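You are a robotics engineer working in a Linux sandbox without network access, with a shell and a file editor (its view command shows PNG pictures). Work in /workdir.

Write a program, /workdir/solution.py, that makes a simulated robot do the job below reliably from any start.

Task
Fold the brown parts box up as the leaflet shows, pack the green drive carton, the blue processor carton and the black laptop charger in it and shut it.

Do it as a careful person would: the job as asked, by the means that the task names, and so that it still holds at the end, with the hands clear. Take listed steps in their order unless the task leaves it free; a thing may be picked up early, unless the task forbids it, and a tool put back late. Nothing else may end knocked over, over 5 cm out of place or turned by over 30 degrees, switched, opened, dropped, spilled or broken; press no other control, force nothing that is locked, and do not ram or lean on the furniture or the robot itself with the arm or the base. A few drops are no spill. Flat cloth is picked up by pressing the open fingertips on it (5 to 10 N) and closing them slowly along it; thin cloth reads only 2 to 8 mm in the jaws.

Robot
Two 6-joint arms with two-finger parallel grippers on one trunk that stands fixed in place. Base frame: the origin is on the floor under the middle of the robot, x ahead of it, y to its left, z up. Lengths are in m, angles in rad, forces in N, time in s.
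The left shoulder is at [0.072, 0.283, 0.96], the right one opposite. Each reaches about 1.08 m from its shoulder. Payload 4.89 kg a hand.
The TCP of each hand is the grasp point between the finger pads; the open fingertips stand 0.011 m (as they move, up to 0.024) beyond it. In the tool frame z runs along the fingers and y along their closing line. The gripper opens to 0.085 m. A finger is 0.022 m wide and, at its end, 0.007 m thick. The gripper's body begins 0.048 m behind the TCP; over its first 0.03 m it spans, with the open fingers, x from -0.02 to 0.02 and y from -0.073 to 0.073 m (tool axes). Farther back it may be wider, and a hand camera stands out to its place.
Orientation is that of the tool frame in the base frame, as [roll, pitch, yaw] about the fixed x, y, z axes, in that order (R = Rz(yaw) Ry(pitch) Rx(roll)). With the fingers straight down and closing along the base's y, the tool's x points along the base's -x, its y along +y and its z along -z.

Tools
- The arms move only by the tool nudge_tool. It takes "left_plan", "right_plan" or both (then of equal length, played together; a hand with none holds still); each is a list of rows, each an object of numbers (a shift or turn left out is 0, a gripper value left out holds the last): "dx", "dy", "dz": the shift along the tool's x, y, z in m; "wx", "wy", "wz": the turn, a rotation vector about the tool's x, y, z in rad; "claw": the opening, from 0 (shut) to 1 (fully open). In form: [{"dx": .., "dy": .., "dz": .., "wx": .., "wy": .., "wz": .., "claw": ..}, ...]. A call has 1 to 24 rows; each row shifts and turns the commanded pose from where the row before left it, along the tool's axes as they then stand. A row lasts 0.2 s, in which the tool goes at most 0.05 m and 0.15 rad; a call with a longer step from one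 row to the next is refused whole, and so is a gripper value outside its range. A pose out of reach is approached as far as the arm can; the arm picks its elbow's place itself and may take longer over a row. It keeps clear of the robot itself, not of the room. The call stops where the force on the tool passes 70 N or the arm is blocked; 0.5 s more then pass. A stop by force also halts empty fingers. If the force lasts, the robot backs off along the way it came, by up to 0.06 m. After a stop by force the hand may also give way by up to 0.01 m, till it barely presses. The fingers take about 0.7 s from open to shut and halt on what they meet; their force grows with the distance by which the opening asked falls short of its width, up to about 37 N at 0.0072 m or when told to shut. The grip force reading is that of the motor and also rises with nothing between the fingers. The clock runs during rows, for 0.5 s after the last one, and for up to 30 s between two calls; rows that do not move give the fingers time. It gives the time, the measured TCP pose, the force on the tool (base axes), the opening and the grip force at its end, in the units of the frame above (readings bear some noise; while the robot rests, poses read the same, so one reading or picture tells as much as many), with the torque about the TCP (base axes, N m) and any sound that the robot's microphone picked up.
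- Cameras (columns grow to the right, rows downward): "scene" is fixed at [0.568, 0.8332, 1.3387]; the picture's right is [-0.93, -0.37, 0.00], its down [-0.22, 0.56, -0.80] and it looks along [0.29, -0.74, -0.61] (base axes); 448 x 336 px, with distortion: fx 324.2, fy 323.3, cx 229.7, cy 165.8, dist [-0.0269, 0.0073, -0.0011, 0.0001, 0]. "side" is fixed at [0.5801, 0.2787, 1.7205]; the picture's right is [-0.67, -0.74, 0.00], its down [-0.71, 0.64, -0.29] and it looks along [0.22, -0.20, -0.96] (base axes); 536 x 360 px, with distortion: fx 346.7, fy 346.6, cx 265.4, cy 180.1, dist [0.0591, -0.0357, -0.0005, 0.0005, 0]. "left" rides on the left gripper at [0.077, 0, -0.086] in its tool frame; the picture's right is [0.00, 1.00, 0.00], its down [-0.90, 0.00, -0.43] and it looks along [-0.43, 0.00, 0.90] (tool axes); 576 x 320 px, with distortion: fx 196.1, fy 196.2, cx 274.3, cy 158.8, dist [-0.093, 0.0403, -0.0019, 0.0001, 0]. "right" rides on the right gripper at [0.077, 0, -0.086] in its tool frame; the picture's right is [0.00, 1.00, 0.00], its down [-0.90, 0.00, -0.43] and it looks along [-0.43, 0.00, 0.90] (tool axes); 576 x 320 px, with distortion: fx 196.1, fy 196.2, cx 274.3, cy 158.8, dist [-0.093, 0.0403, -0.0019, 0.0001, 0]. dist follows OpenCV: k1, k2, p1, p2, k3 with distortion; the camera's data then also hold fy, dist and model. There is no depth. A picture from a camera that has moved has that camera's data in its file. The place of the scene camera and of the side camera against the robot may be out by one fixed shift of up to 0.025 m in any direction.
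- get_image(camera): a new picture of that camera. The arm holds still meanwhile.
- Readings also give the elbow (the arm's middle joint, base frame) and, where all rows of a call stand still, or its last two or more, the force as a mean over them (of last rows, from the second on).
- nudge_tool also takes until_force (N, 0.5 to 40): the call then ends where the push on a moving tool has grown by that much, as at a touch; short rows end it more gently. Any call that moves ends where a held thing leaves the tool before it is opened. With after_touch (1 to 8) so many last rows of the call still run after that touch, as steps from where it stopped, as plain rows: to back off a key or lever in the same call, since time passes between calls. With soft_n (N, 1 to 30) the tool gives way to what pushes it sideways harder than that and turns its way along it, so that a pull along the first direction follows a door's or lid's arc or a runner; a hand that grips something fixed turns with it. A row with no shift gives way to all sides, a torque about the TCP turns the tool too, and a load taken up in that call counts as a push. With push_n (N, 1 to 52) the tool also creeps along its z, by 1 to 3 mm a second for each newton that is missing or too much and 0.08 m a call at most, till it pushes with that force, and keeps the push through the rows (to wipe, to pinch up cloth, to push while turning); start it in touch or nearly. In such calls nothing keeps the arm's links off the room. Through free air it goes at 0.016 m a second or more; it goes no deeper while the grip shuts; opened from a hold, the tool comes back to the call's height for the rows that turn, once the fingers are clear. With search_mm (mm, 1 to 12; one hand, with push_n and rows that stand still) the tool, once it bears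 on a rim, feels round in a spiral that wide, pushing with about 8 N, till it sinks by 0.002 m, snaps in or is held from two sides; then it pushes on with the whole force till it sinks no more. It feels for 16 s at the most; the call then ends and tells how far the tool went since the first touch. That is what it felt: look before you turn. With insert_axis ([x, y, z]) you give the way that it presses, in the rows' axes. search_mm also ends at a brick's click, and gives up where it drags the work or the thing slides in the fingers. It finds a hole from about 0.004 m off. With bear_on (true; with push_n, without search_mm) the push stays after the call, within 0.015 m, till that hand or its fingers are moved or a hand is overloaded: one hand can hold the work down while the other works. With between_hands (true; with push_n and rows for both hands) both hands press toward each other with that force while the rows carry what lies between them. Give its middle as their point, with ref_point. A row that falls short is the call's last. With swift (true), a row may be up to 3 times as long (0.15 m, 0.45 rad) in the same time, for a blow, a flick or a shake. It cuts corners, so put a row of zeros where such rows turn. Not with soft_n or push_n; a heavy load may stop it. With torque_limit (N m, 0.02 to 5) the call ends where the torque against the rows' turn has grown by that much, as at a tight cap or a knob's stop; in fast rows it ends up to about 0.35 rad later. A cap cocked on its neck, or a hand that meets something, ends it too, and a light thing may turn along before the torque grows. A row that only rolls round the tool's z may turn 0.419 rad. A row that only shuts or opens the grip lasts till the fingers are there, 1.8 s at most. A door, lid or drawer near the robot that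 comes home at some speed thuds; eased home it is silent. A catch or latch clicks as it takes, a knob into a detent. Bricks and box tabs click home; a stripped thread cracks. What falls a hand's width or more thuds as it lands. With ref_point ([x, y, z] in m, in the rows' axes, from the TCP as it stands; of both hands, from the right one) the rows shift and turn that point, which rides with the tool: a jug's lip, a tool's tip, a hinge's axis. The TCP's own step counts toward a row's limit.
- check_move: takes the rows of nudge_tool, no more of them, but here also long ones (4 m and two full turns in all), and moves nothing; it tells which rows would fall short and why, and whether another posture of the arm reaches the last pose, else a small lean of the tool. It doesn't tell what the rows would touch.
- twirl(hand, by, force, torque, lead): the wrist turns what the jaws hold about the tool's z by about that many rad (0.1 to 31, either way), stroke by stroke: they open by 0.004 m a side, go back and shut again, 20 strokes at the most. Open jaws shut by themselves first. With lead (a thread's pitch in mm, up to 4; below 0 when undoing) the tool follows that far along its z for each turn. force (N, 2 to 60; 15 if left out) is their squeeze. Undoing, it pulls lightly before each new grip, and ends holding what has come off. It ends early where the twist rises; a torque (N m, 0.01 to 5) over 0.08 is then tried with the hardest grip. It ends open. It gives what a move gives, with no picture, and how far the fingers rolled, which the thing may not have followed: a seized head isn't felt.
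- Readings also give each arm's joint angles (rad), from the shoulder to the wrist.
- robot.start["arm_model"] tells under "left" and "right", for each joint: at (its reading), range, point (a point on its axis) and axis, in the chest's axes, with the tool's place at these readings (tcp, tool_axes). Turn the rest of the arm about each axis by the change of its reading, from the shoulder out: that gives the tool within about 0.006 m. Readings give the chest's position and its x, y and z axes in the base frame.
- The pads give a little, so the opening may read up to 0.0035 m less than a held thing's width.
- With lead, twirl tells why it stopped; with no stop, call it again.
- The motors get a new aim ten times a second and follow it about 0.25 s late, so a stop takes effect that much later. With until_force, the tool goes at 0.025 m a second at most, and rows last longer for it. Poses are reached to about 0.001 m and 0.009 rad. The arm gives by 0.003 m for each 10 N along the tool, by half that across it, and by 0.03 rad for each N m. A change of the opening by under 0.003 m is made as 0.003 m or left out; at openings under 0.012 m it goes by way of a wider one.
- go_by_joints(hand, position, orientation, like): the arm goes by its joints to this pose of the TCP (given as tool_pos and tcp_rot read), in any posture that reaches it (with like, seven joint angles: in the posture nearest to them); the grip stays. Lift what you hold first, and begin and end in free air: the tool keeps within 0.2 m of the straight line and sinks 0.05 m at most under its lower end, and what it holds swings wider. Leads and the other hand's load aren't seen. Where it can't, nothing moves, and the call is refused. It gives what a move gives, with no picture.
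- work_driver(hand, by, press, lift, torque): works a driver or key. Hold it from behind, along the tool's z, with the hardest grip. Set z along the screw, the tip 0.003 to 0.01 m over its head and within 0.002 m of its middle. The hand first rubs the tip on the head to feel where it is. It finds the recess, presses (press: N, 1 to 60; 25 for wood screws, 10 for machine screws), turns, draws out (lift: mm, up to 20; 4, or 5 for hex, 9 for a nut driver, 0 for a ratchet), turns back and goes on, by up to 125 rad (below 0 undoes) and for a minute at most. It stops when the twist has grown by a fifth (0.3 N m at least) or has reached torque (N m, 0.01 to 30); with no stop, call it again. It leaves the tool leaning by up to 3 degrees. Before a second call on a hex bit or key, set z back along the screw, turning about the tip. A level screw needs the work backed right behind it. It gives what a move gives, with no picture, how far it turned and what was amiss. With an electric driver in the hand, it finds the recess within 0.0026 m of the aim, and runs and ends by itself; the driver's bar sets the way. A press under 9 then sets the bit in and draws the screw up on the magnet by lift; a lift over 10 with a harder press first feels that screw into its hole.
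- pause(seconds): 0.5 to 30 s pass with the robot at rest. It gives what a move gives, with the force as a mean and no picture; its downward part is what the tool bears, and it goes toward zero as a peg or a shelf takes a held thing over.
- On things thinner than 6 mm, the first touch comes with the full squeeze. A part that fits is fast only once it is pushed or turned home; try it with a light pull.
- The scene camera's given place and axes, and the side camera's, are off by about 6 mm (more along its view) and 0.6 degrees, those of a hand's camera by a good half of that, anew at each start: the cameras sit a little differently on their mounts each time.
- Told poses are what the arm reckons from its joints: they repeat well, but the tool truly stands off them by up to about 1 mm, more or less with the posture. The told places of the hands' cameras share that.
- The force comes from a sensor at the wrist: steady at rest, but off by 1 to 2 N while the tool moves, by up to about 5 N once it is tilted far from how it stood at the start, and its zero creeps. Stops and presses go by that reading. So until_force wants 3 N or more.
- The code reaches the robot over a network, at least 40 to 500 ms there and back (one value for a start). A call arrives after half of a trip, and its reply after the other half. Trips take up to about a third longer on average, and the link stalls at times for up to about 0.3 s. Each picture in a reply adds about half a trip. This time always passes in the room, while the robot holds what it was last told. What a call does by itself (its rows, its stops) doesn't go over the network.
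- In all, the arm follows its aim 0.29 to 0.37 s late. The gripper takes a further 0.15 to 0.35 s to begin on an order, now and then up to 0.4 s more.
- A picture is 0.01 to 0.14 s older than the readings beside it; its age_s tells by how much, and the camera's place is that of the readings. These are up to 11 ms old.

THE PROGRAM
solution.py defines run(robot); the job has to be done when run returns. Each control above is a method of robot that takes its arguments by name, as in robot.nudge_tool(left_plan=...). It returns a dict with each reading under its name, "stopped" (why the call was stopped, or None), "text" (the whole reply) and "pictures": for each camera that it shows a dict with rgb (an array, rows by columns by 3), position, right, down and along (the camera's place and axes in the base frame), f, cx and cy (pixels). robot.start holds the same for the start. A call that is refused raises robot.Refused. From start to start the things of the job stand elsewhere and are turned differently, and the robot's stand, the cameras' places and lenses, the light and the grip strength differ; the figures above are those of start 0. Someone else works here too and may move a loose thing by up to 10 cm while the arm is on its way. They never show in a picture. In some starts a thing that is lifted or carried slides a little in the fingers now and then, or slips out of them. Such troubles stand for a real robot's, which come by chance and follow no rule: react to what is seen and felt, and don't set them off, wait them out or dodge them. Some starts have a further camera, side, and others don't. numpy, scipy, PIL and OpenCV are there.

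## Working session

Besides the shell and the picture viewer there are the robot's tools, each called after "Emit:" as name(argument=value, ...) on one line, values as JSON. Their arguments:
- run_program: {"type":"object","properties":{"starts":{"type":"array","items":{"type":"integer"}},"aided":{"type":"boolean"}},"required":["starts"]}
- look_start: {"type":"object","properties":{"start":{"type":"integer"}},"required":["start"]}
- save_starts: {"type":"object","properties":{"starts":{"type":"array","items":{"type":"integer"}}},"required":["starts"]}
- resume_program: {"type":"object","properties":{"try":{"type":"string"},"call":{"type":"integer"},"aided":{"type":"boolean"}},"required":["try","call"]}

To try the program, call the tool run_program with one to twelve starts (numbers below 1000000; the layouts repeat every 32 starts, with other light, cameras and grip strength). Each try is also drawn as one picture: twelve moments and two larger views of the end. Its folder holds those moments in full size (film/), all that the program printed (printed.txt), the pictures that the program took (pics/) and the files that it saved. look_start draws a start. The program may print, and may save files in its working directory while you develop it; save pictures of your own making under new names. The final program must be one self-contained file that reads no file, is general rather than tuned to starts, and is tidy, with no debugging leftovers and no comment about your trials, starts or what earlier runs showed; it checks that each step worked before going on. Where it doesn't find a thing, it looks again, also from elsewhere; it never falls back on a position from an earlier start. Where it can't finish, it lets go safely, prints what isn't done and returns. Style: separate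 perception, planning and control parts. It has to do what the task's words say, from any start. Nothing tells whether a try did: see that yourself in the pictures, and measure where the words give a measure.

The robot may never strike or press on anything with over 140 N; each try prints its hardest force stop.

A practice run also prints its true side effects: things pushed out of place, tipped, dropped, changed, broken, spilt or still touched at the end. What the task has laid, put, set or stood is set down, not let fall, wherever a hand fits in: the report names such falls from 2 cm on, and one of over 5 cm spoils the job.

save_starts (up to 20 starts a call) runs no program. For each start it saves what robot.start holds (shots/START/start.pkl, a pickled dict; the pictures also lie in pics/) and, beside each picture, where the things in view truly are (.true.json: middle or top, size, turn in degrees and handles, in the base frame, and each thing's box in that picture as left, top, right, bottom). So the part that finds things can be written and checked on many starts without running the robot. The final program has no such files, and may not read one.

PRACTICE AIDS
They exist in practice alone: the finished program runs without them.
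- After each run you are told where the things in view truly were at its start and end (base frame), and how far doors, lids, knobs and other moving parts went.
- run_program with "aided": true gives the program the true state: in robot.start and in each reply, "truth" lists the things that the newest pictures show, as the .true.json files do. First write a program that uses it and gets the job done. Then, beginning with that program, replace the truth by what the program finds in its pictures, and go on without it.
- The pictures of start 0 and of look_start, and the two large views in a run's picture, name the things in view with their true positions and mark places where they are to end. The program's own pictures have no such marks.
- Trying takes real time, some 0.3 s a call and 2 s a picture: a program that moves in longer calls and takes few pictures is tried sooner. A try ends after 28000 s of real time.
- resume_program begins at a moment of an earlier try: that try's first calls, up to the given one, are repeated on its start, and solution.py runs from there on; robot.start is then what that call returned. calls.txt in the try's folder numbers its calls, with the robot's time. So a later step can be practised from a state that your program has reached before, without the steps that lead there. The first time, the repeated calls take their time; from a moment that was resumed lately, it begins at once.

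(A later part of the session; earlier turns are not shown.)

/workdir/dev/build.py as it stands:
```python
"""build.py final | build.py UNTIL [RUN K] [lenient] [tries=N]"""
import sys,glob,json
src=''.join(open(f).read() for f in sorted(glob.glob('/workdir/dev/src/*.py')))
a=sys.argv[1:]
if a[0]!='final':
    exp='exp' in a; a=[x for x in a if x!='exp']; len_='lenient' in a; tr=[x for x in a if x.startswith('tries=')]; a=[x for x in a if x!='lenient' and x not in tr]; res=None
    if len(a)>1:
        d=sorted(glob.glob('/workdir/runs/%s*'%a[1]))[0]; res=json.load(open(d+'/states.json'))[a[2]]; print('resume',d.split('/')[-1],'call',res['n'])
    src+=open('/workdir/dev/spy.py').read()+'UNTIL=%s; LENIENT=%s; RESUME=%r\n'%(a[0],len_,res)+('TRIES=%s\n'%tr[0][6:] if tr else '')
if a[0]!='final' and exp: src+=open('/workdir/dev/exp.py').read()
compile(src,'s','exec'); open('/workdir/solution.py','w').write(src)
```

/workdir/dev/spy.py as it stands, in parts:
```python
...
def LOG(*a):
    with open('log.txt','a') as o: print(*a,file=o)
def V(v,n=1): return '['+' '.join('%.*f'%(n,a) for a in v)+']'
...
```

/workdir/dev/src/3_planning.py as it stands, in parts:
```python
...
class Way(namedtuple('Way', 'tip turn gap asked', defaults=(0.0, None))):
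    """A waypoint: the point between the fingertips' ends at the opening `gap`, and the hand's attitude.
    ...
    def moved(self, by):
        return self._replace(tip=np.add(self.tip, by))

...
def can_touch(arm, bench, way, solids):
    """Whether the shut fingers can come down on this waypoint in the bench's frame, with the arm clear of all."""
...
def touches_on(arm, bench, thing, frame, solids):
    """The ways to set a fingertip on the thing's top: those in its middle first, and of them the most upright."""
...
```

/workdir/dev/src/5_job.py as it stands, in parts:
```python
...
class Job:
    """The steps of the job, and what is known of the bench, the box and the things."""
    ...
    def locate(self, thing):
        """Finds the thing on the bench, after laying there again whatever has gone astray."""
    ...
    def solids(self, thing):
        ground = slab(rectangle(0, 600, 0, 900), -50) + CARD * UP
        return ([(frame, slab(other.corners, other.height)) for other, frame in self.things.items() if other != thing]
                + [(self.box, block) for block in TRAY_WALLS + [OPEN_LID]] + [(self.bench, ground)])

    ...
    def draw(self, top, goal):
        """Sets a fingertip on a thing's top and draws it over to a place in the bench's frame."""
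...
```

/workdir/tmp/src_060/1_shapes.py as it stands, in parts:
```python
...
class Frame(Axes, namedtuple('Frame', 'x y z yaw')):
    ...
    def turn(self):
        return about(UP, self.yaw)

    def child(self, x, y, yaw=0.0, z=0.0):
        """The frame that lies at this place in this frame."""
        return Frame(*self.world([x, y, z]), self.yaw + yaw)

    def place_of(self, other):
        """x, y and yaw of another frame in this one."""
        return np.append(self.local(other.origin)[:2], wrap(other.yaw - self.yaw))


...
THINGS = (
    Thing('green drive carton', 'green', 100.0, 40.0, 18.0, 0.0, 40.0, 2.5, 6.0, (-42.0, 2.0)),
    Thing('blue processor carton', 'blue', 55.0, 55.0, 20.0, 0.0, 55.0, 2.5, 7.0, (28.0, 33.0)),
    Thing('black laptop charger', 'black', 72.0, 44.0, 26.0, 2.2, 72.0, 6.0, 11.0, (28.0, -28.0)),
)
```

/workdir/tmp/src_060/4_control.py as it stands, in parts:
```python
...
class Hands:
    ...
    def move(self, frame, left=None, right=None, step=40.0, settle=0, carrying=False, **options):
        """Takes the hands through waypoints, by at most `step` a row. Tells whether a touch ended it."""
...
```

Emit:
run_program(starts=[109182,25,6,13,26], aided=true)

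```text
start 109182: the program ran to its end; ended at 879 s after 332 calls; force stops 0; side effects: none; picture: runs/062_start109182/film.png
truly, at the start (base frame, m): brown parts box middle [0.792, 0.103, 0.741], turned -1.0 degrees; green drive carton middle [0.836, -0.16, 0.749], turned 72.0 degrees; brown parts box inside top [0.792, 0.104, 0.743], turned -1.0 degrees; blue processor carton middle [0.716, -0.152, 0.75], turned 17.0 degrees; black laptop charger middle [0.962, -0.099, 0.753], turned 86.0 degrees; brown parts box left lid wing middle [0.691, 0.308, 0.741], turned to 0.0 degrees (shut 90.0, open 0.0); brown parts box left back ear middle [0.677, 0.207, 0.741], turned to 0.0 degrees (shut 90.0, open 0.0); brown parts box lid middle [0.797, 0.302, 0.741], turned to 0.0 degrees (shut 90.0, open 0.0); large fan rotor middle [0.96, -0.38, 0.961], turned to 0.0 degrees (shut 0.0, open 360.0); large case fan middle [0.96, -0.38, 0.96], turned -90.0 degrees; brown parts box back wall middle [0.794, 0.205, 0.741], turned to -0.0 degrees (shut 90.0, open 0.0); brown parts box lid flap middle [0.799, 0.394, 0.741], turned to 0.0 degrees (shut 90.0, open 0.0); brown parts box left side middle [0.675, 0.106, 0.741], turned to 0.0 degrees (shut 90.0, open 0.0); small fan rotor middle [0.96, -0.52, 0.961], turned to 0.0 degrees (shut 0.0, open 360.0); small case fan middle [0.96, -0.52, 0.96], turned -90.0 degrees; brown parts box right lid wing middle [0.903, 0.302, 0.741], turned to 0.0 degrees (shut 90.0, open 0.0)
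truly, at the end (base frame, m): brown parts box middle [0.736, 0.108, 0.741], turned 0.0 degrees; green drive carton middle [0.696, 0.111, 0.752], turned 90.0 degrees; brown parts box inside top [0.736, 0.11, 0.743], turned 0.0 degrees; blue processor carton middle [0.764, 0.14, 0.753], turned 90.0 degrees; black laptop charger middle [0.764, 0.079, 0.756], turned 180.0 degrees; brown parts box wall top middle [0.736, 0.035, 0.793], turned to 80.7 degrees (shut 90.0, open 0.0); brown parts box lid flap middle [0.736, 0.043, 0.773], turned to 87.7 degrees (shut 90.0, open 0.0); brown parts box front wall middle [0.736, 0.031, 0.767], turned to 89.5 degrees (shut 90.0, open 0.0); brown parts box inner wall middle [0.736, 0.039, 0.768], turned to 98.4 degrees (shut 90.0, open 0.0); brown parts box lid middle [0.736, 0.115, 0.793], turned to 92.0 degrees (shut 90.0, open 0.0); brown parts box left front ear middle [0.674, 0.035, 0.767], turned to 89.6 degrees (shut 90.0, open 0.0); brown parts box right front ear middle [0.797, 0.035, 0.767], turned to 89.6 degrees (shut 90.0, open 0.0); brown parts box left lid wing middle [0.65, 0.112, 0.774], turned to 92.4 degrees (shut 90.0, open 0.0); brown parts box right lid wing middle [0.822, 0.112, 0.774], turned to 91.1 degrees (shut 90.0, open 0.0); brown parts box left side middle [0.645, 0.109, 0.767], turned to 90.4 degrees (shut 90.0, open 0.0); brown parts box right side middle [0.827, 0.108, 0.767], turned to 90.6 degrees (shut 90.0, open 0.0)
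truly, parts that move: brown parts box left lid wing turns from 90 (shut) to 0 (open) degrees: 0 at the start, -5 to 154.4 on the way, 92.4 at the end; brown parts box left back ear turns from 90 (shut) to 0 (open) degrees: 0 at the start, -45.1 to 167.2 on the way, 90.7 at the end; brown parts box lid turns from 90 (shut) to 0 (open) degrees: 0 at the start, -0.8 to 92.2 on the way, 92 at the end; large fan rotor turns from 0 (shut) to 360 (open) degrees: 0 at the start, 0 to 0 on the way, 0 at the end; brown parts box back wall turns from 90 (shut) to 0 (open) degrees: -0 at the start, -0.1 to 90.5 on the way, 90.5 at the end; brown parts box lid flap turns from 90 (shut) to 0 (open) degrees: 0 at the start, 0 to 136.7 on the way, 87.7 at the end; brown parts box left side turns from 90 (shut) to 0 (open) degrees: 0 at the start, -3.3 to 150.8 on the way, 90.4 at the end; small fan rotor turns from 0 (shut) to 360 (open) degrees: 0 at the start, 0 to 0 on the way, 0 at the end
Trying again, as the thing slipped out of the fingers.

start 25: the program ran to its end; ended at 908 s after 330 calls; force stops 0; side effects: none; picture: runs/062_start25/film.png
truly, at the start (base frame, m): brown parts box middle [0.796, 0.127, 0.741], turned 25.0 degrees; green drive carton middle [0.966, -0.112, 0.749], turned -86.0 degrees; brown parts box inside top [0.796, 0.128, 0.743], turned 25.0 degrees; blue processor carton middle [0.753, -0.178, 0.75], turned -54.0 degrees; black laptop charger middle [0.884, -0.171, 0.753], turned -21.0 degrees; brown parts box left lid wing middle [0.614, 0.265, 0.741], turned to 0.0 degrees (shut 90.0, open 0.0); brown parts box lid middle [0.712, 0.307, 0.741], turned to 0.0 degrees (shut 90.0, open 0.0); brown parts box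 lid flap middle [0.673, 0.391, 0.741], turned to 0.0 degrees (shut 90.0, open 0.0); brown parts box left back ear middle [0.647, 0.17, 0.741], turned to 0.0 degrees (shut 90.0, open 0.0); brown parts box back wall middle [0.753, 0.219, 0.741], turned to -0.0 degrees (shut 90.0, open 0.0); large fan rotor middle [0.91, -0.43, 0.961], turned to 0.0 degrees (shut 0.0, open 360.0); large case fan middle [0.91, -0.43, 0.96], turned -90.0 degrees; brown parts box right lid wing middle [0.807, 0.355, 0.741], turned to 0.0 degrees (shut 90.0, open 0.0); dirty fan middle [0.66, 0.51, 0.752], turned -90.0 degrees; brown parts box right back ear middle [0.859, 0.268, 0.741], turned to 0.0 degrees (shut 90.0, open 0.0); brown parts box left side middle [0.69, 0.077, 0.741], turned to 0.0 degrees (shut 90.0, open 0.0)
truly, at the end (base frame, m): brown parts box middle [0.686, 0.095, 0.741], turned 0.0 degrees; green drive carton middle [0.646, 0.097, 0.752], turned -90.0 degrees; brown parts box inside top [0.686, 0.096, 0.743], turned 0.0 degrees; blue processor carton middle [0.716, 0.127, 0.753], turned 0.0 degrees; black laptop charger middle [0.714, 0.066, 0.756], turned 0.0 degrees; brown parts box wall top middle [0.687, 0.021, 0.793], turned to 81.1 degrees (shut 90.0, open 0.0); brown parts box lid flap middle [0.687, 0.029, 0.772], turned to 87.7 degrees (shut 90.0, open 0.0); brown parts box front wall middle [0.687, 0.018, 0.767], turned to 89.5 degrees (shut 90.0, open 0.0); brown parts box inner wall middle [0.687, 0.025, 0.768], turned to 98.0 degrees (shut 90.0, open 0.0); brown parts box lid middle [0.686, 0.102, 0.793], turned to 92.0 degrees (shut 90.0, open 0.0); brown parts box right front ear middle [0.749, 0.022, 0.767], turned to 89.6 degrees (shut 90.0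, open 0.0); brown parts box left front ear middle [0.625, 0.021, 0.767], turned to 89.6 degrees (shut 90.0, open 0.0); brown parts box right lid wing middle [0.773, 0.099, 0.774], turned to 91.7 degrees (shut 90.0, open 0.0); brown parts box left lid wing middle [0.6, 0.098, 0.774], turned to 92.9 degrees (shut 90.0, open 0.0); brown parts box right side middle [0.778, 0.095, 0.767], turned to 90.6 degrees (shut 90.0, open 0.0); brown parts box left side middle [0.595, 0.094, 0.767], turned to 90.6 degrees (shut 90.0, open 0.0)
truly, parts that move: brown parts box left lid wing turns from 90 (shut) to 0 (open) degrees: 0 at the start, -4.2 to 155.2 on the way, 92.9 at the end; brown parts box lid turns from 90 (shut) to 0 (open) degrees: 0 at the start, -0.9 to 92.2 on the way, 92 at the end; brown parts box lid flap turns from 90 (shut) to 0 (open) degrees: 0 at the start, 0 to 136.3 on the way, 87.7 at the end; brown parts box left back ear turns from 90 (shut) to 0 (open) degrees: 0 at the start, -51.2 to 167.2 on the way, 90.4 at the end; brown parts box back wall turns from 90 (shut) to 0 (open) degrees: -0 at the start, -0 to 90.5 on the way, 90.4 at the end; large fan rotor turns from 0 (shut) to 360 (open) degrees: 0 at the start, 0 to 0 on the way, 0 at the end; brown parts box right lid wing turns from 90 (shut) to 0 (open) degrees: 0 at the start, 0 to 153.3 on the way, 91.7 at the end; brown parts box right back ear turns from 90 (shut) to 0 (open) degrees: 0 at the start, -50.5 to 166.5 on the way, 90.7 at the end

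start 6: the program ran to its end; ended at 895 s after 339 calls; force stops 0; side effects: none; picture: runs/062_start6/film.png
truly, at the start (base frame, m): brown parts box middle [0.832, 0.158, 0.741], turned -12.0 degrees; green drive carton middle [0.858, -0.091, 0.749], turned 109.0 degrees; brown parts box inside top [0.832, 0.16, 0.743], turned -12.0 degrees; blue processor carton middle [0.676, 0.003, 0.75], turned 85.0 degrees; black laptop charger middle [0.747, -0.088, 0.753], turned -23.0 degrees; brown parts box left back ear middle [0.739, 0.282, 0.741], turned to 0.0 degrees (shut 90.0, open 0.0); brown parts box left lid wing middle [0.77, 0.378, 0.741], turned to 0.0 degrees (shut 90.0, open 0.0); brown parts box left side middle [0.717, 0.182, 0.741], turned to 0.0 degrees (shut 90.0, open 0.0); brown parts box back wall middle [0.853, 0.258, 0.741], turned to -0.0 degrees (shut 90.0, open 0.0); brown parts box lid middle [0.873, 0.353, 0.741], turned to 0.0 degrees (shut 90.0, open 0.0); brown parts box inner wall middle [0.799, 0.002, 0.741], turned to -0.0 degrees (shut 90.0, open 0.0); brown parts box lid flap middle [0.893, 0.443, 0.741], turned to 0.0 degrees (shut 90.0, open 0.0); brown parts box left front ear middle [0.696, 0.082, 0.741], turned to -0.0 degrees (shut 90.0, open 0.0); large fan rotor middle [0.96, -0.33, 0.961], turned to 0.0 degrees (shut 0.0, open 360.0); large case fan middle [0.96, -0.33, 0.96], turned -90.0 degrees; brown parts box wall top middle [0.805, 0.03, 0.741], turned to -0.0 degrees (shut 90.0, open 0.0)
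truly, at the end (base frame, m): brown parts box middle [0.736, 0.17, 0.741], turned 0.0 degrees; green drive carton middle [0.695, 0.17, 0.752], turned -89.0 degrees; brown parts box inside top [0.736, 0.171, 0.743], turned 0.0 degrees; blue processor carton middle [0.764, 0.203, 0.753], turned 90.0 degrees; black laptop charger middle [0.764, 0.141, 0.756], turned 1.0 degrees; brown parts box wall top middle [0.737, 0.096, 0.793], turned to 81.0 degrees (shut 90.0, open 0.0); brown parts box lid flap middle [0.737, 0.104, 0.773], turned to 87.7 degrees (shut 90.0, open 0.0); brown parts box front wall middle [0.737, 0.093, 0.767], turned to 89.5 degrees (shut 90.0, open 0.0); brown parts box inner wall middle [0.737, 0.1, 0.768], turned to 98.1 degrees (shut 90.0, open 0.0); brown parts box lid middle [0.736, 0.177, 0.793], turned to 92.0 degrees (shut 90.0, open 0.0); brown parts box left front ear middle [0.675, 0.096, 0.767], turned to 89.6 degrees (shut 90.0, open 0.0); brown parts box right front ear middle [0.799, 0.096, 0.767], turned to 89.6 degrees (shut 90.0, open 0.0); brown parts box left lid wing middle [0.65, 0.173, 0.774], turned to 91.6 degrees (shut 90.0, open 0.0); brown parts box right lid wing middle [0.823, 0.173, 0.774], turned to 91.1 degrees (shut 90.0, open 0.0); brown parts box left side middle [0.645, 0.17, 0.767], turned to 90.5 degrees (shut 90.0, open 0.0); brown parts box right side middle [0.828, 0.17, 0.767], turned to 90.4 degrees (shut 90.0, open 0.0)
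truly, parts that move: brown parts box left back ear turns from 90 (shut) to 0 (open) degrees: 0 at the start, -45.7 to 166.9 on the way, 90.2 at the end; brown parts box left lid wing turns from 90 (shut) to 0 (open) degrees: 0 at the start, -3.7 to 153.1 on the way, 91.6 at the end; brown parts box left side turns from 90 (shut) to 0 (open) degrees: 0 at the start, -2.3 to 151 on the way, 90.5 at the end; brown parts box back wall turns from 90 (shut) to 0 (open) degrees: -0 at the start, -0.1 to 90.5 on the way, 90.5 at the end; brown parts box lid turns from 90 (shut) to 0 (open) degrees: 0 at the start, -0.8 to 92.4 on the way, 92 at the end; brown parts box inner wall turns from 90 (shut) to 0 (open) degrees: -0 at the start, -0 to 110.5 on the way, 98.1 at the end; brown parts box lid flap turns from 90 (shut) to 0 (open) degrees: 0 at the start, 0 to 137.2 on the way, 87.7 at the end; brown parts box left front ear turns from 90 (shut) to 0 (open) degrees: -0 at the start, -45.8 to 161.9 on the way, 89.6 at the end
Trying again, as the fingers don't get round the black laptop charger.

start 13: the program ran to its end; ended at 822 s after 332 calls; force stops 0; side effects: none; picture: runs/062_start13/film.png
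truly, at the start (base frame, m): brown parts box middle [0.77, 0.171, 0.741], turned -38.0 degrees; green drive carton middle [0.912, -0.074, 0.749], turned -28.0 degrees; brown parts box inside top [0.771, 0.173, 0.743], turned -38.0 degrees; blue processor carton middle [0.672, -0.025, 0.75], turned -38.0 degrees; black laptop charger middle [0.706, -0.123, 0.753], turned 149.0 degrees; brown parts box left back ear middle [0.739, 0.323, 0.741], turned to 0.0 degrees (shut 90.0, open 0.0); brown parts box left lid wing middle [0.809, 0.397, 0.741], turned to 0.0 degrees (shut 90.0, open 0.0); large fan rotor middle [0.96, -0.33, 0.961], turned to 0.0 degrees (shut 0.0, open 360.0); large case fan middle [0.96, -0.33, 0.96], turned -90.0 degrees; brown parts box left side middle [0.677, 0.243, 0.741], turned to 0.0 degrees (shut 90.0, open 0.0); brown parts box inner wall middle [0.673, 0.045, 0.741], turned to -0.0 degrees (shut 90.0, open 0.0); brown parts box wall top middle [0.69, 0.067, 0.741], turned to -0.0 degrees (shut 90.0, open 0.0); brown parts box right front ear middle [0.801, 0.019, 0.741], turned to -0.0 degrees (shut 90.0, open 0.0); brown parts box back wall middle [0.832, 0.253, 0.741], turned to -0.0 degrees (shut 90.0, open 0.0); dirty fan middle [0.71, 0.61, 0.752], turned -90.0 degrees; brown parts box lid middle [0.892, 0.33, 0.741], turned to 0.0 degrees (shut 90.0, open 0.0)
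truly, at the end (base frame, m): brown parts box middle [0.736, 0.148, 0.741], turned 0.0 degrees; brown parts box inside top [0.736, 0.15, 0.743], turned 0.0 degrees; blue processor carton middle [0.764, 0.18, 0.753], turned 0.0 degrees; brown parts box wall top middle [0.736, 0.074, 0.793], turned to 80.3 degrees (shut 90.0, open 0.0); brown parts box lid flap middle [0.736, 0.083, 0.772], turned to 87.5 degrees (shut 90.0, open 0.0); brown parts box front wall middle [0.736, 0.071, 0.767], turned to 89.5 degrees (shut 90.0, open 0.0); brown parts box inner wall middle [0.736, 0.078, 0.769], turned to 98.8 degrees (shut 90.0, open 0.0); brown parts box lid middle [0.736, 0.155, 0.793], turned to 92.2 degrees (shut 90.0, open 0.0); brown parts box left front ear middle [0.674, 0.074, 0.767], turned to 89.6 degrees (shut 90.0, open 0.0); brown parts box right front ear middle [0.798, 0.075, 0.767], turned to 89.6 degrees (shut 90.0, open 0.0); brown parts box left lid wing middle [0.65, 0.152, 0.773], turned to 91.7 degrees (shut 90.0, open 0.0); brown parts box right lid wing middle [0.823, 0.152, 0.773], turned to 91.4 degrees (shut 90.0, open 0.0); brown parts box left side middle [0.644, 0.148, 0.767], turned to 89.9 degrees (shut 90.0, open 0.0); brown parts box right side middle [0.827, 0.148, 0.767], turned to 90.4 degrees (shut 90.0, open 0.0); brown parts box back wall middle [0.736, 0.226, 0.767], turned to 87.5 degrees (shut 90.0, open 0.0); brown parts box left back ear middle [0.673, 0.221, 0.767], turned to 89.5 degrees (shut 90.0, open 0.0)
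truly, parts that move: brown parts box left back ear turns from 90 (shut) to 0 (open) degrees: 0 at the start, -42.9 to 167.8 on the way, 89.5 at the end; brown parts box left lid wing turns from 90 (shut) to 0 (open) degrees: 0 at the start, -3.9 to 153.3 on the way, 91.7 at the end; large fan rotor turns from 0 (shut) to 360 (open) degrees: 0 at the start, 0 to 0 on the way, 0 at the end; brown parts box left side turns from 90 (shut) to 0 (open) degrees: 0 at the start, -2.2 to 150.2 on the way, 89.9 at the end; brown parts box inner wall turns from 90 (shut) to 0 (open) degrees: -0 at the start, -0 to 112.8 on the way, 98.8 at the end; brown parts box wall top turns from 90 (shut) to 0 (open) degrees: -0 at the start, -0 to 98.6 on the way, 80.3 at the end; brown parts box right front ear turns from 90 (shut) to 0 (open) degrees: -0 at the start, -49.4 to 163.6 on the way, 89.6 at the end; brown parts box back wall turns from 90 (shut) to 0 (open) degrees: -0 at the start, -0.1 to 90.5 on the way, 87.5 at the end

start 26: the program ran to its end; ended at 837 s after 327 calls; force stops 0; side effects: none; picture: runs/062_start26/film.png
truly, at the start (base frame, m): brown parts box middle [0.765, 0.128, 0.741], turned -13.0 degrees; green drive carton middle [0.825, -0.148, 0.749], turned 141.0 degrees; brown parts box inside top [0.766, 0.129, 0.743], turned -13.0 degrees; blue processor carton middle [0.699, -0.105, 0.75], turned 30.0 degrees; black laptop charger middle [0.995, -0.103, 0.753], turned -61.0 degrees; brown parts box left side middle [0.651, 0.154, 0.741], turned to -0.0 degrees (shut 90.0, open 0.0); brown parts box left back ear middle [0.674, 0.253, 0.741], turned to 0.0 degrees (shut 90.0, open 0.0); brown parts box left front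 ear middle [0.628, 0.054, 0.741], turned to -0.0 degrees (shut 90.0, open 0.0); brown parts box inner wall middle [0.73, -0.028, 0.741], turned to -0.0 degrees (shut 90.0, open 0.0); large fan rotor middle [0.96, -0.38, 0.961], turned to 0.0 degrees (shut 0.0, open 360.0); large case fan middle [0.96, -0.38, 0.96], turned -90.0 degrees; brown parts box left lid wing middle [0.706, 0.349, 0.741], turned to 0.0 degrees (shut 90.0, open 0.0); brown parts box wall top middle [0.736, 0.0, 0.741], turned to -0.0 degrees (shut 90.0, open 0.0); brown parts box back wall middle [0.788, 0.227, 0.741], turned to -0.0 degrees (shut 90.0, open 0.0); brown parts box front wall middle [0.742, 0.028, 0.741], turned to -0.0 degrees (shut 90.0, open 0.0); brown parts box right front ear middle [0.856, 0.002, 0.741], turned to -0.0 degrees (shut 90.0, open 0.0)
truly, at the end (base frame, m): brown parts box middle [0.735, 0.113, 0.741], turned 0.0 degrees; green drive carton middle [0.696, 0.113, 0.752], turned 90.0 degrees; brown parts box inside top [0.735, 0.114, 0.743], turned 0.0 degrees; blue processor carton middle [0.765, 0.143, 0.753], turned 90.0 degrees; black laptop charger middle [0.765, 0.083, 0.756], turned -1.0 degrees; brown parts box wall top middle [0.735, 0.039, 0.793], turned to 81.1 degrees (shut 90.0, open 0.0); brown parts box lid flap middle [0.735, 0.047, 0.771], turned to 87.1 degrees (shut 90.0, open 0.0); brown parts box front wall middle [0.735, 0.036, 0.767], turned to 89.5 degrees (shut 90.0, open 0.0); brown parts box inner wall middle [0.735, 0.043, 0.768], turned to 98.0 degrees (shut 90.0, open 0.0); brown parts box right front ear middle [0.797, 0.039, 0.767], turned to 89.6 degrees (shut 90.0, open 0.0); brown parts box lid middle [0.735, 0.12, 0.792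], turned to 92.6 degrees (shut 90.0, open 0.0); brown parts box left front ear middle [0.673, 0.039, 0.767], turned to 89.6 degrees (shut 90.0, open 0.0); brown parts box right lid wing middle [0.822, 0.116, 0.773], turned to 92.1 degrees (shut 90.0, open 0.0); brown parts box left lid wing middle [0.649, 0.117, 0.773], turned to 92.0 degrees (shut 90.0, open 0.0); brown parts box right side middle [0.827, 0.112, 0.767], turned to 90.6 degrees (shut 90.0, open 0.0); brown parts box left side middle [0.644, 0.113, 0.767], turned to 90.6 degrees (shut 90.0, open 0.0)
truly, parts that move: brown parts box left side turns from 90 (shut) to 0 (open) degrees: -0 at the start, -2.8 to 151.7 on the way, 90.6 at the end; brown parts box left back ear turns from 90 (shut) to 0 (open) degrees: 0 at the start, -48.6 to 167.1 on the way, 90.8 at the end; brown parts box left front ear turns from 90 (shut) to 0 (open) degrees: -0 at the start, -48.7 to 158.8 on the way, 89.6 at the end; brown parts box inner wall turns from 90 (shut) to 0 (open) degrees: -0 at the start, -0 to 110.2 on the way, 98 at the end; large fan rotor turns from 0 (shut) to 360 (open) degrees: 0 at the start, 0 to 0 on the way, 0 at the end; brown parts box left lid wing turns from 90 (shut) to 0 (open) degrees: 0 at the start, -4.9 to 153.9 on the way, 92 at the end; brown parts box wall top turns from 90 (shut) to 0 (open) degrees: -0 at the start, -0 to 98.6 on the way, 81.1 at the end; brown parts box back wall turns from 90 (shut) to 0 (open) degrees: -0 at the start, -0.1 to 90.5 on the way, 90.5 at the end
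Trying again, as the fingers don't get round the blue processor carton.
```

```bash
cd /workdir && for s in 109182 25 6 13 26; do echo "-- $s"; sed -n '/^== 17/,/^== 20/p' runs/062_start$s/log.txt | grep -E '^!!|fetch \[|^== ' | cut -c1-110; done; echo; sed -n '/^== 17/,/^== 20/p' runs/062_start109182/log.txt | grep -B12 -A25 "slipped" | cut -c1-170
```

```text
-- 109182
== 17 pack the green drive carton (t=599) bench [629.7 -219.9 740.5 -0.2] box [686.2 109.2 740.5 -0.5]
!! Trying again, as the thing slipped out of the fingers.
== 18 pack the blue processor carton (t=688) bench [629.7 -219.9 740.5 -0.2] box [686.6 109.0 740.5 -0.4]
!! EXP blocked blue
   fetch [332 121 87] tip [332 121 26] lean 35 to [175 120 26]
== 19 pack the black laptop charger (t=791) bench [629.7 -219.9 740.5 -0.2] box [686.6 109.0 740.5 -0.4]
== 20 push the box fully onto the bench (t=791) bench [629.7 -219.9 740.5 -0.2] box [686.6 109.0 740.5 -0.4]
-- 25
== 17 pack the green drive carton (t=639) bench [580.1 -270.4 740.1 -0.0] box [634.5 94.1 740.1 0.0]
!! EXP blocked green
   fetch [304 100 160] tip [304 100 26] lean 25 to [280 240 26]
   fetch [388 160 94] tip [388 160 18] lean 25 to [280 240 18]
== 18 pack the blue processor carton (t=779) bench [580.1 -270.4 740.1 -0.0] box [634.5 94.1 740.1 0.0]
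== 19 pack the black laptop charger (t=815) bench [580.1 -270.4 740.1 -0.0] box [634.5 94.1 740.1 0.0]
== 20 push the box fully onto the bench (t=815) bench [580.1 -270.4 740.1 -0.0] box [634.5 94.1 740.1 0.0]
-- 6
== 17 pack the green drive carton (t=637) bench [629.5 -170.5 740.2 -0.2] box [684.5 169.7 740.2 -0.1]
!! EXP blocked green
!! Trying again, as the fingers don't get round the black laptop charger.
!! EXP blocked green
   fetch [229 79 110] tip [229 79 18] lean 15 to [175 75 18]
== 18 pack the blue processor carton (t=769) bench [629.5 -170.5 740.2 -0.2] box [684.6 169.8 740.2 -0.0]
== 19 pack the black laptop charger (t=803) bench [629.5 -170.5 740.2 -0.2] box [684.6 169.8 740.2 -0.0]
== 20 push the box fully onto the bench (t=803) bench [629.5 -170.5 740.2 -0.2] box [684.6 169.8 740.2 -0.0]
-- 13
== 17 pack the green drive carton (t=609) bench [629.5 -170.5 739.8 -0.1] box [685.7 147.7 739.8 -0.6]
!! EXP blocked green
   fetch [284 97 152] tip [284 97 18] lean 25 to [175 90 18]
== 18 pack the blue processor carton (t=706) bench [629.5 -170.5 739.8 -0.1] box [685.7 147.7 739.8 -0.6]
== 19 pack the black laptop charger (t=737) bench [629.5 -170.5 739.8 -0.1] box [685.7 147.7 739.8 -0.6]
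== 20 push the box fully onto the bench (t=737) bench [629.5 -170.5 739.8 -0.1] box [685.7 147.7 739.8 -0.6]
-- 26
== 17 pack the green drive carton (t=587) bench [631.5 -221.4 740.2 -0.0] box [686.0 111.5 740.2 -0.4]
!! EXP blocked green
!! Trying again, as the fingers don't get round the blue processor carton.
!! EXP blocked green
!! EXP blocked green
   fetch [366 118 120] tip [366 118 26] lean 45 to [220 210 26]
== 18 pack the blue processor carton (t=747) bench [631.5 -221.4 740.2 -0.0] box [686.1 111.3 740.2 -0.5]
== 19 pack the black laptop charger (t=747) bench [631.5 -221.4 740.2 -0.0] box [686.1 111.3 740.2 -0.5]
== 20 push the box fully onto the bench (t=747) bench [631.5 -221.4 740.2 -0.0] box [686.1 111.3 740.2 -0.5]

#219 look_from:59 R[76.2 -218.6 240.3]g85.1 
   find green q [0.94 0.94 0.94 0.91 -0.00 0.91] [1.5 0.5 0.2]
   find blue q [0.93] [-0.3 0.7 0.7]
   find black q [0.89] [0.4 -0.2 -0.8]
#221 look_from:59 R[146.9 -265.9 96.2][0.5 -0.5 1.0]g60.4 
#222 look_from:59 R[152.1 -269.6 85.1]g60.4 
   find green q [0.77 0.85 0.40 0.85] [0.5 2.5 0.7]
#224 grip:517 R[154.8 -268.9 63.1]g60.4 
#225 grip:518 R[155.0 -269.0 9.2]g60.4 
#226 grip:519 R[155.0 -269.1 5.5]g39.5/7N 
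#227 deliver:499 R[155.1 -268.9 54.9]g39.5/8N green[154 -269 58 72 0] 
#228 carry:530 R[104.1 -191.7 77.2]g37.2 green[119 -210 9 126 0] stopped in row 11 (right hand): the held thing left the tool; the commanded pose is now th
!! Trying again, as the thing slipped out of the fingers.
#229 let_go:54 R[104.3 -191.2 124.8]g37.2 
#230 check_box:101 R[103.6 -192.1 169.9]g37.2 
#231 look_from:59 L[-0.2 199.1 220.8]g85.1 R[0.4 -110.1 200.4]g85.1 
   fit moved [0.4 -0.2 0.0] true [-0.6 1.0 0.4] sup 0.98 ns=91 fs=92 front=93 back=35 nw=94 fw=91 0.4s
   fit moved [0.2 -1.9 -0.0] true [-0.4 2.7 0.5] sup 0.60 floor=21 ns=100 fs=99 front=172 back=55 nw=93 fw=90 1.4s
#234 pack:437 L[-0.3 340.4 219.9] box[-1 1 1 0 0] 
#235 look_from:59 R[157.5 -116.3 150.2]g85.1 
#237 look_from:59 R[18.1 -145.7 149.4]g85.1 
#239 look_from:59 R[84.4 -231.8 149.2]g85.1 
#241 look_from:59 R[83.4 -131.5 151.0][1.1 -0.1 -0.8]g85.1 
   fallen green 4 [118 -211 9] tilt 0 true [118 -210 9] tilt 0 2.1s
#243 look_from:59 R[113.1 -199.0 92.0][-0.6 -0.9 0.9]g60.0 
#244 look_from:59 R[118.2 -210.7 84.0][0.2 -0.9 1.2]g60.0 
   find green q [0.89 0.18 0.83 0.40 0.21] [0.1 1.7 -0.0]
#246 grip:517 R[116.4 -210.6 63.2][-1.3 1.1 -0.3]g60.0 
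#247 grip:518 R[117.1 -210.9 9.6]g60.0 
#248 grip:519 R[117.2 -211.0 6.1]g39.5/8N 
#249 deliver:499 R[117.2 -211.1 56.0][0.9 -0.1 -1.5]g39.5/8N green[117 -211 59 126 0] 
#250 carry:530 R[-42.2 2.1 77.1]g39.5/8N green[-43 3 80 90 0] 
#251 set_down:535 R[-42.8 1.4 68.4]g39.5/8N green[-44 2 71 90 0] 
#252 set_down:538 R[-41.3 2.3 8.0][0.1 -1.3 -0.3]g39.5/8N green[-42 3 12 89 0] stopped in row 13 (right hand): touch ies on the row's line, as far along as 
#253 set_down:542 R[-41.9 1.8 9.7]g47.1 
#254 set_down:543 R[-42.0 2.1 94.4]g47.1 
#255 look_from:59 R[60.7 -90.6 230.7]g85.1 
   find green q [0.68 0.68 0.68 0.86 0.86 0.86] [-1.4 0.1 -0.1]
```

```bash
cd /workdir && for s in 26 6; do echo "-- $s"; grep -B12 -A2 "don't get round" runs/062_start$s/log.txt | cut -c1-170; done; echo; sed -n '/^== 17/,/^== 20/p' runs/062_start13/log.txt | grep -E "green\[|black\[|blue\[" | tail -8 | cut -c1-170; tail -1 runs/062_start13/log.txt
```

```text
-- 26
   find black q [0.92] [2.0 2.1 -2.0]
!! EXP blocked green
   find green q [0.94 0.94 0.94 0.92 0.92 0.92] [1.8 1.5 0.5]
   find blue q [0.92] [-0.7 0.1 -0.5]
   find black q [0.92 0.00] [2.0 2.2 -1.0]
#220 look_from:59 R[15.5 -216.2 85.2]g75.2 
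   find blue q [0.89] [-1.2 0.6 -1.0]
#222 grip:517 R[15.6 -216.1 66.9]g75.2 blue[70 -169 10 28 0] 
#223 grip:518 R[16.2 -215.9 11.5]g75.2 blue[78 -162 10 28 0] 
#224 grip:519 R[16.1 -215.9 5.5]g52.4 
#225 grip:522 R[16.1 -216.0 11.4]g75.2 
#226 grip:523 R[15.3 -216.3 66.8]g75.2 
!! Trying again, as the fingers don't get round the blue processor carton.
#227 let_go:54 R[15.1 -216.3 125.4]g75.2 
#228 check_box:101 R[15.2 -216.2 169.8]g75.2 
-- 6
   find green q [0.95 0.95 0.95 0.94 0.04 0.94] [0.5 0.2 -0.3]
   find blue q [0.94] [1.7 -0.8 -0.8]
   find black q [0.90] [0.3 -0.4 0.7]
!! EXP blocked green
   find green q [0.95 0.95 0.95 0.94 0.01 0.94] [0.5 0.2 -0.3]
   find blue q [0.93] [2.2 -0.8 -0.8]
   find black q [0.90] [-0.2 -0.4 0.2]
#236 look_from:59 R[62.3 -258.3 84.5]g85.3 
   find black q [0.80 0.14 0.23] [-0.7 0.1 -0.3]
#238 grip:517 R[61.8 -257.3 72.4]g85.3 
#239 grip:518 R[62.1 -257.3 25.8]g85.3 black[8 -265 13 -23 0] stopped in row 12 (right hand): touch ies on the row's line, as far along as 
#240 grip:523 R[61.5 -257.6 72.2][0.8 -0.2 -1.4]g85.3 
!! Trying again, as the fingers don't get round the black laptop charger.
#241 let_go:54 R[61.9 -257.6 125.6][0.1 0.2 -1.2]g85.3 
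#242 check_box:101 R[61.9 -257.8 170.0]g85.3 

#278 deliver:499 R[123.1 -227.2 56.3][-0.1 -0.3 -1.2]g39.7/6N green[121 -226 59 -27 0] 
#279 carry:530 R[-41.6 1.6 76.4]g39.7/6N green[-42 -0 79 90 1] 
#280 set_down:535 R[-42.0 1.8 67.9]g39.7/6N green[-42 -0 71 90 1] 
#281 set_down:538 R[-42.8 1.4 9.1][-0.1 -0.1 1.5]g39.7/9N green[-43 -0 12 91 0] stopped in row 13 (right hand): touch ies on the row's line, as far along as 
#294 deliver:499 R[-12.0 -172.3 56.5][0.4 -0.1 -1.3]g54.2/8N blue[-12 -172 60 -37 1] 
#295 carry:530 R[28.9 32.1 78.9][0.5 -0.3 -1.3]g54.2/9N blue[29 33 82 -0 0] 
#296 set_down:535 R[28.9 32.3 70.3]g54.2/9N blue[29 33 74 -0 0] 
#297 set_down:538 R[27.8 32.5 9.7][-0.9 0.2 1.0]g54.2/8N blue[28 33 13 -0 0] stopped in row 14 (right hand): touch ies on the row's line, as far along as 
== end t=822 Ls=90 Rs=90 Lfe=90 Rfe=90 Lbe=91 Rbe=90 fw=90 wt=80 iw=99 bw=90 lid=92 flap=88 Lw=92 Rw=91
```

View /workdir/runs/062_start13/film.png

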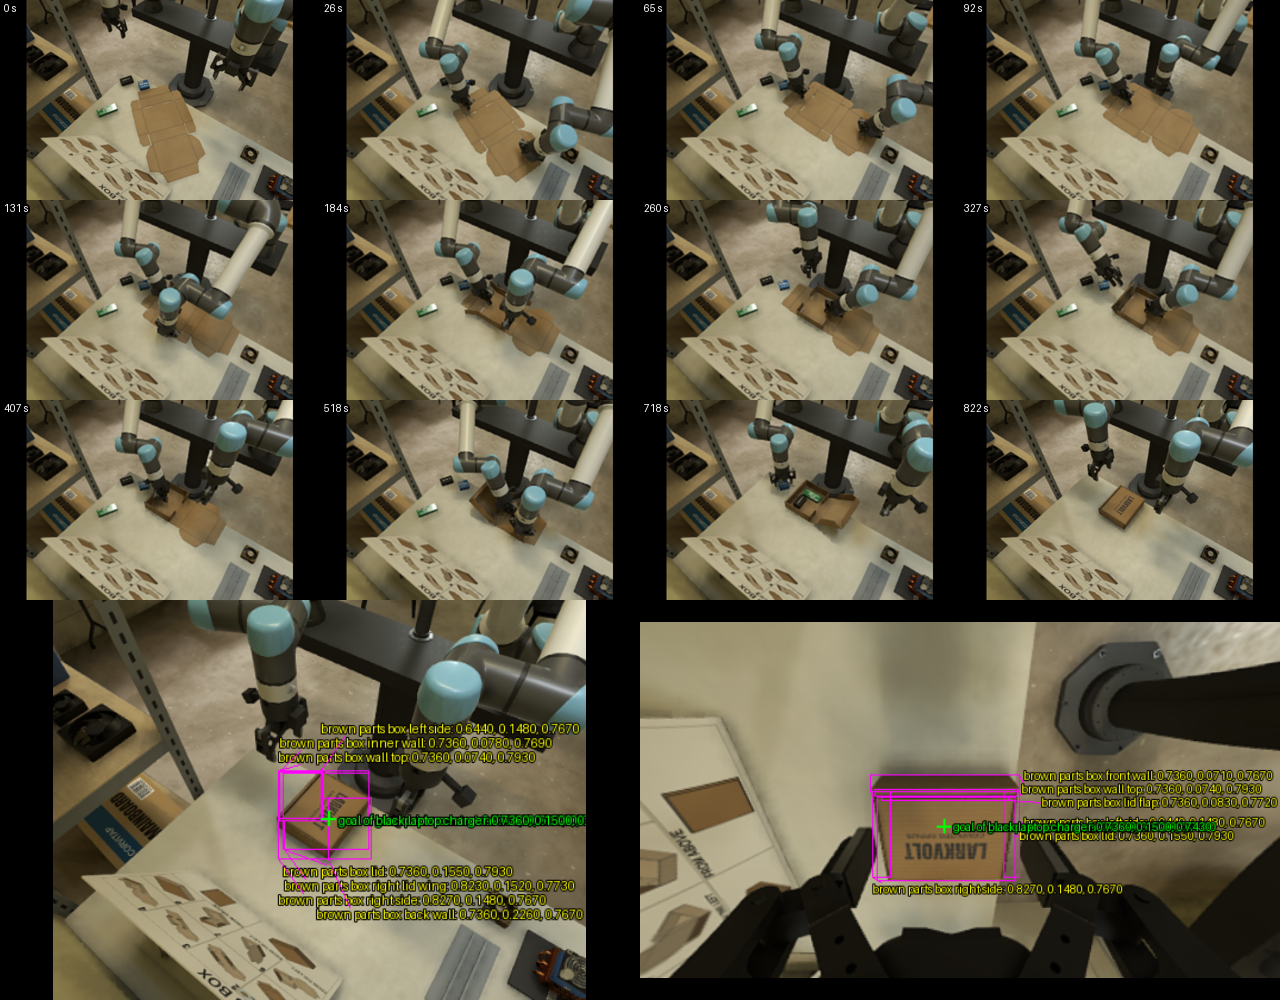

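```bash
cd /workdir && tail -22 runs/062_start13/log.txt | cut -c1-170; cp dev/exp.py dev/exp_order.py; cat > dev/exp.py <<'E'
# pushes the charger out to the limit of reach before it is packed
_pack=Job.pack; _pf=plan_fetch; DONE=[]
def plan_fetch(arm,bench,box,thing,*a):
    p=_pf(arm,bench,box,thing,*a)
    LOG('   fetch',V(bench.place_of(SPY.job.things[thing]),0),*(('tip',V(p[0].tip,0),'lean %.0f'%np.degrees(np.arccos(-p[0].turn[2,2])),'to',V(p[1],0)) if p else ('NONE',)))
    return p
def pack(self,thing):
    if thing==THINGS[2] and not DONE:
        DONE.append(1); b=self.bench; arm=self.arms['right']; y=[50,80,110][int(abs(b.x*1e4))%3]
        for rnd in range(2):
            self.locate(thing); s=b.place_of(self.things[thing]); way=None
            for x in range(450,300,-4):
                way=next(touches_on(arm,b,thing,b.child(x,y,s[2]),self.solids(thing)),None)
                if way: break
            top=way.moved([s[0]-x,s[1]-y,0])
            if rnd==0: top=top._replace(tip=np.append(s[:2],26))
            if not can_touch(arm,b,top,self.solids(thing)): LOG('!! EXP cannot'); break
            clear=Way(np.array([140,150,170]),top.turn); self.hands.move(b,right=clear)
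            self.draw(top,way.tip); self.hands.move(b,right=clear); LOG('!! EXP pushed to',x,y)
    return _pack(self,thing)
Job.pack=pack
E
python3 dev/build.py 20 exp
```

```text
#311 shut:594 R[0.6 -83.6 68.8] 
#312 shut:594 R[-0.0 -82.7 54.2] 
#313 shut:594 R[-0.2 -82.3 49.8][5.5 -1.8 20.2] 
#314 shut:596 L[-1.6 290.0 28.2] 
#315 shut:598 L[1.1 179.9 148.7][0.2 0.8 -1.1] lid=2 
#316 shut:598 L[1.5 30.9 119.4][-0.2 2.0 -0.3] bw=90 lid=39 
#317 shut:598 L[1.5 -6.0 103.6] lid=60 
#318 shut:602 R[-3.2 -92.5 70.6] 
#319 shut:603 R[0.2 -65.0 78.3][0.3 -2.4 -3.6] lid=58 flap=110 box[1 -0 1 0 0] 
#320 shut:604 L[2.3 -29.5 79.4][-0.0 1.4 2.0] R[0.7 -74.2 59.2] lid=76 flap=104 
#321 shut:606 R[-0.9 -127.1 125.1] flap=98 
#322 shut:607 L[2.3 -37.6 54.7] lid=91 flap=90 
#323 shut:608 L[2.3 -37.7 51.7][0.0 -0.4 2.1] lid=92 flap=88 
#324 shut:608 L[2.3 -37.7 51.5][-1.3 -0.5 6.4] 
#326 shut:611  
#327 shut:612 L[2.0 -38.3 61.4] 
#328 check_box:101 L[1.9 -38.1 170.1] 
#329 check_box:101 R[-0.7 -127.8 169.6] 
#330 look_from:59 L[-0.6 199.7 219.9]g85.3 R[-0.1 -109.2 199.8][0.7 -0.3 1.1]g85.3 
   fit moved [0.9 -0.7 0.1] true [0.3 0.4 0.1] sup 0.95 ns=90 fs=90 front=87 back=89 nw=91 fw=91 lid=91 0.3s
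   fit moved [-7.6 1.6 6.7] true [8.5 -2.9 -6.6] sup 0.07 floor=54 ns=80 fs=81 front=90 back=100 nw=91 fw=91 lid=91 0.7s
== end t=822 Ls=90 Rs=90 Lfe=90 Rfe=90 Lbe=91 Rbe=90 fw=90 wt=80 iw=99 bw=90 lid=92 flap=88 Lw=92 Rw=91
```

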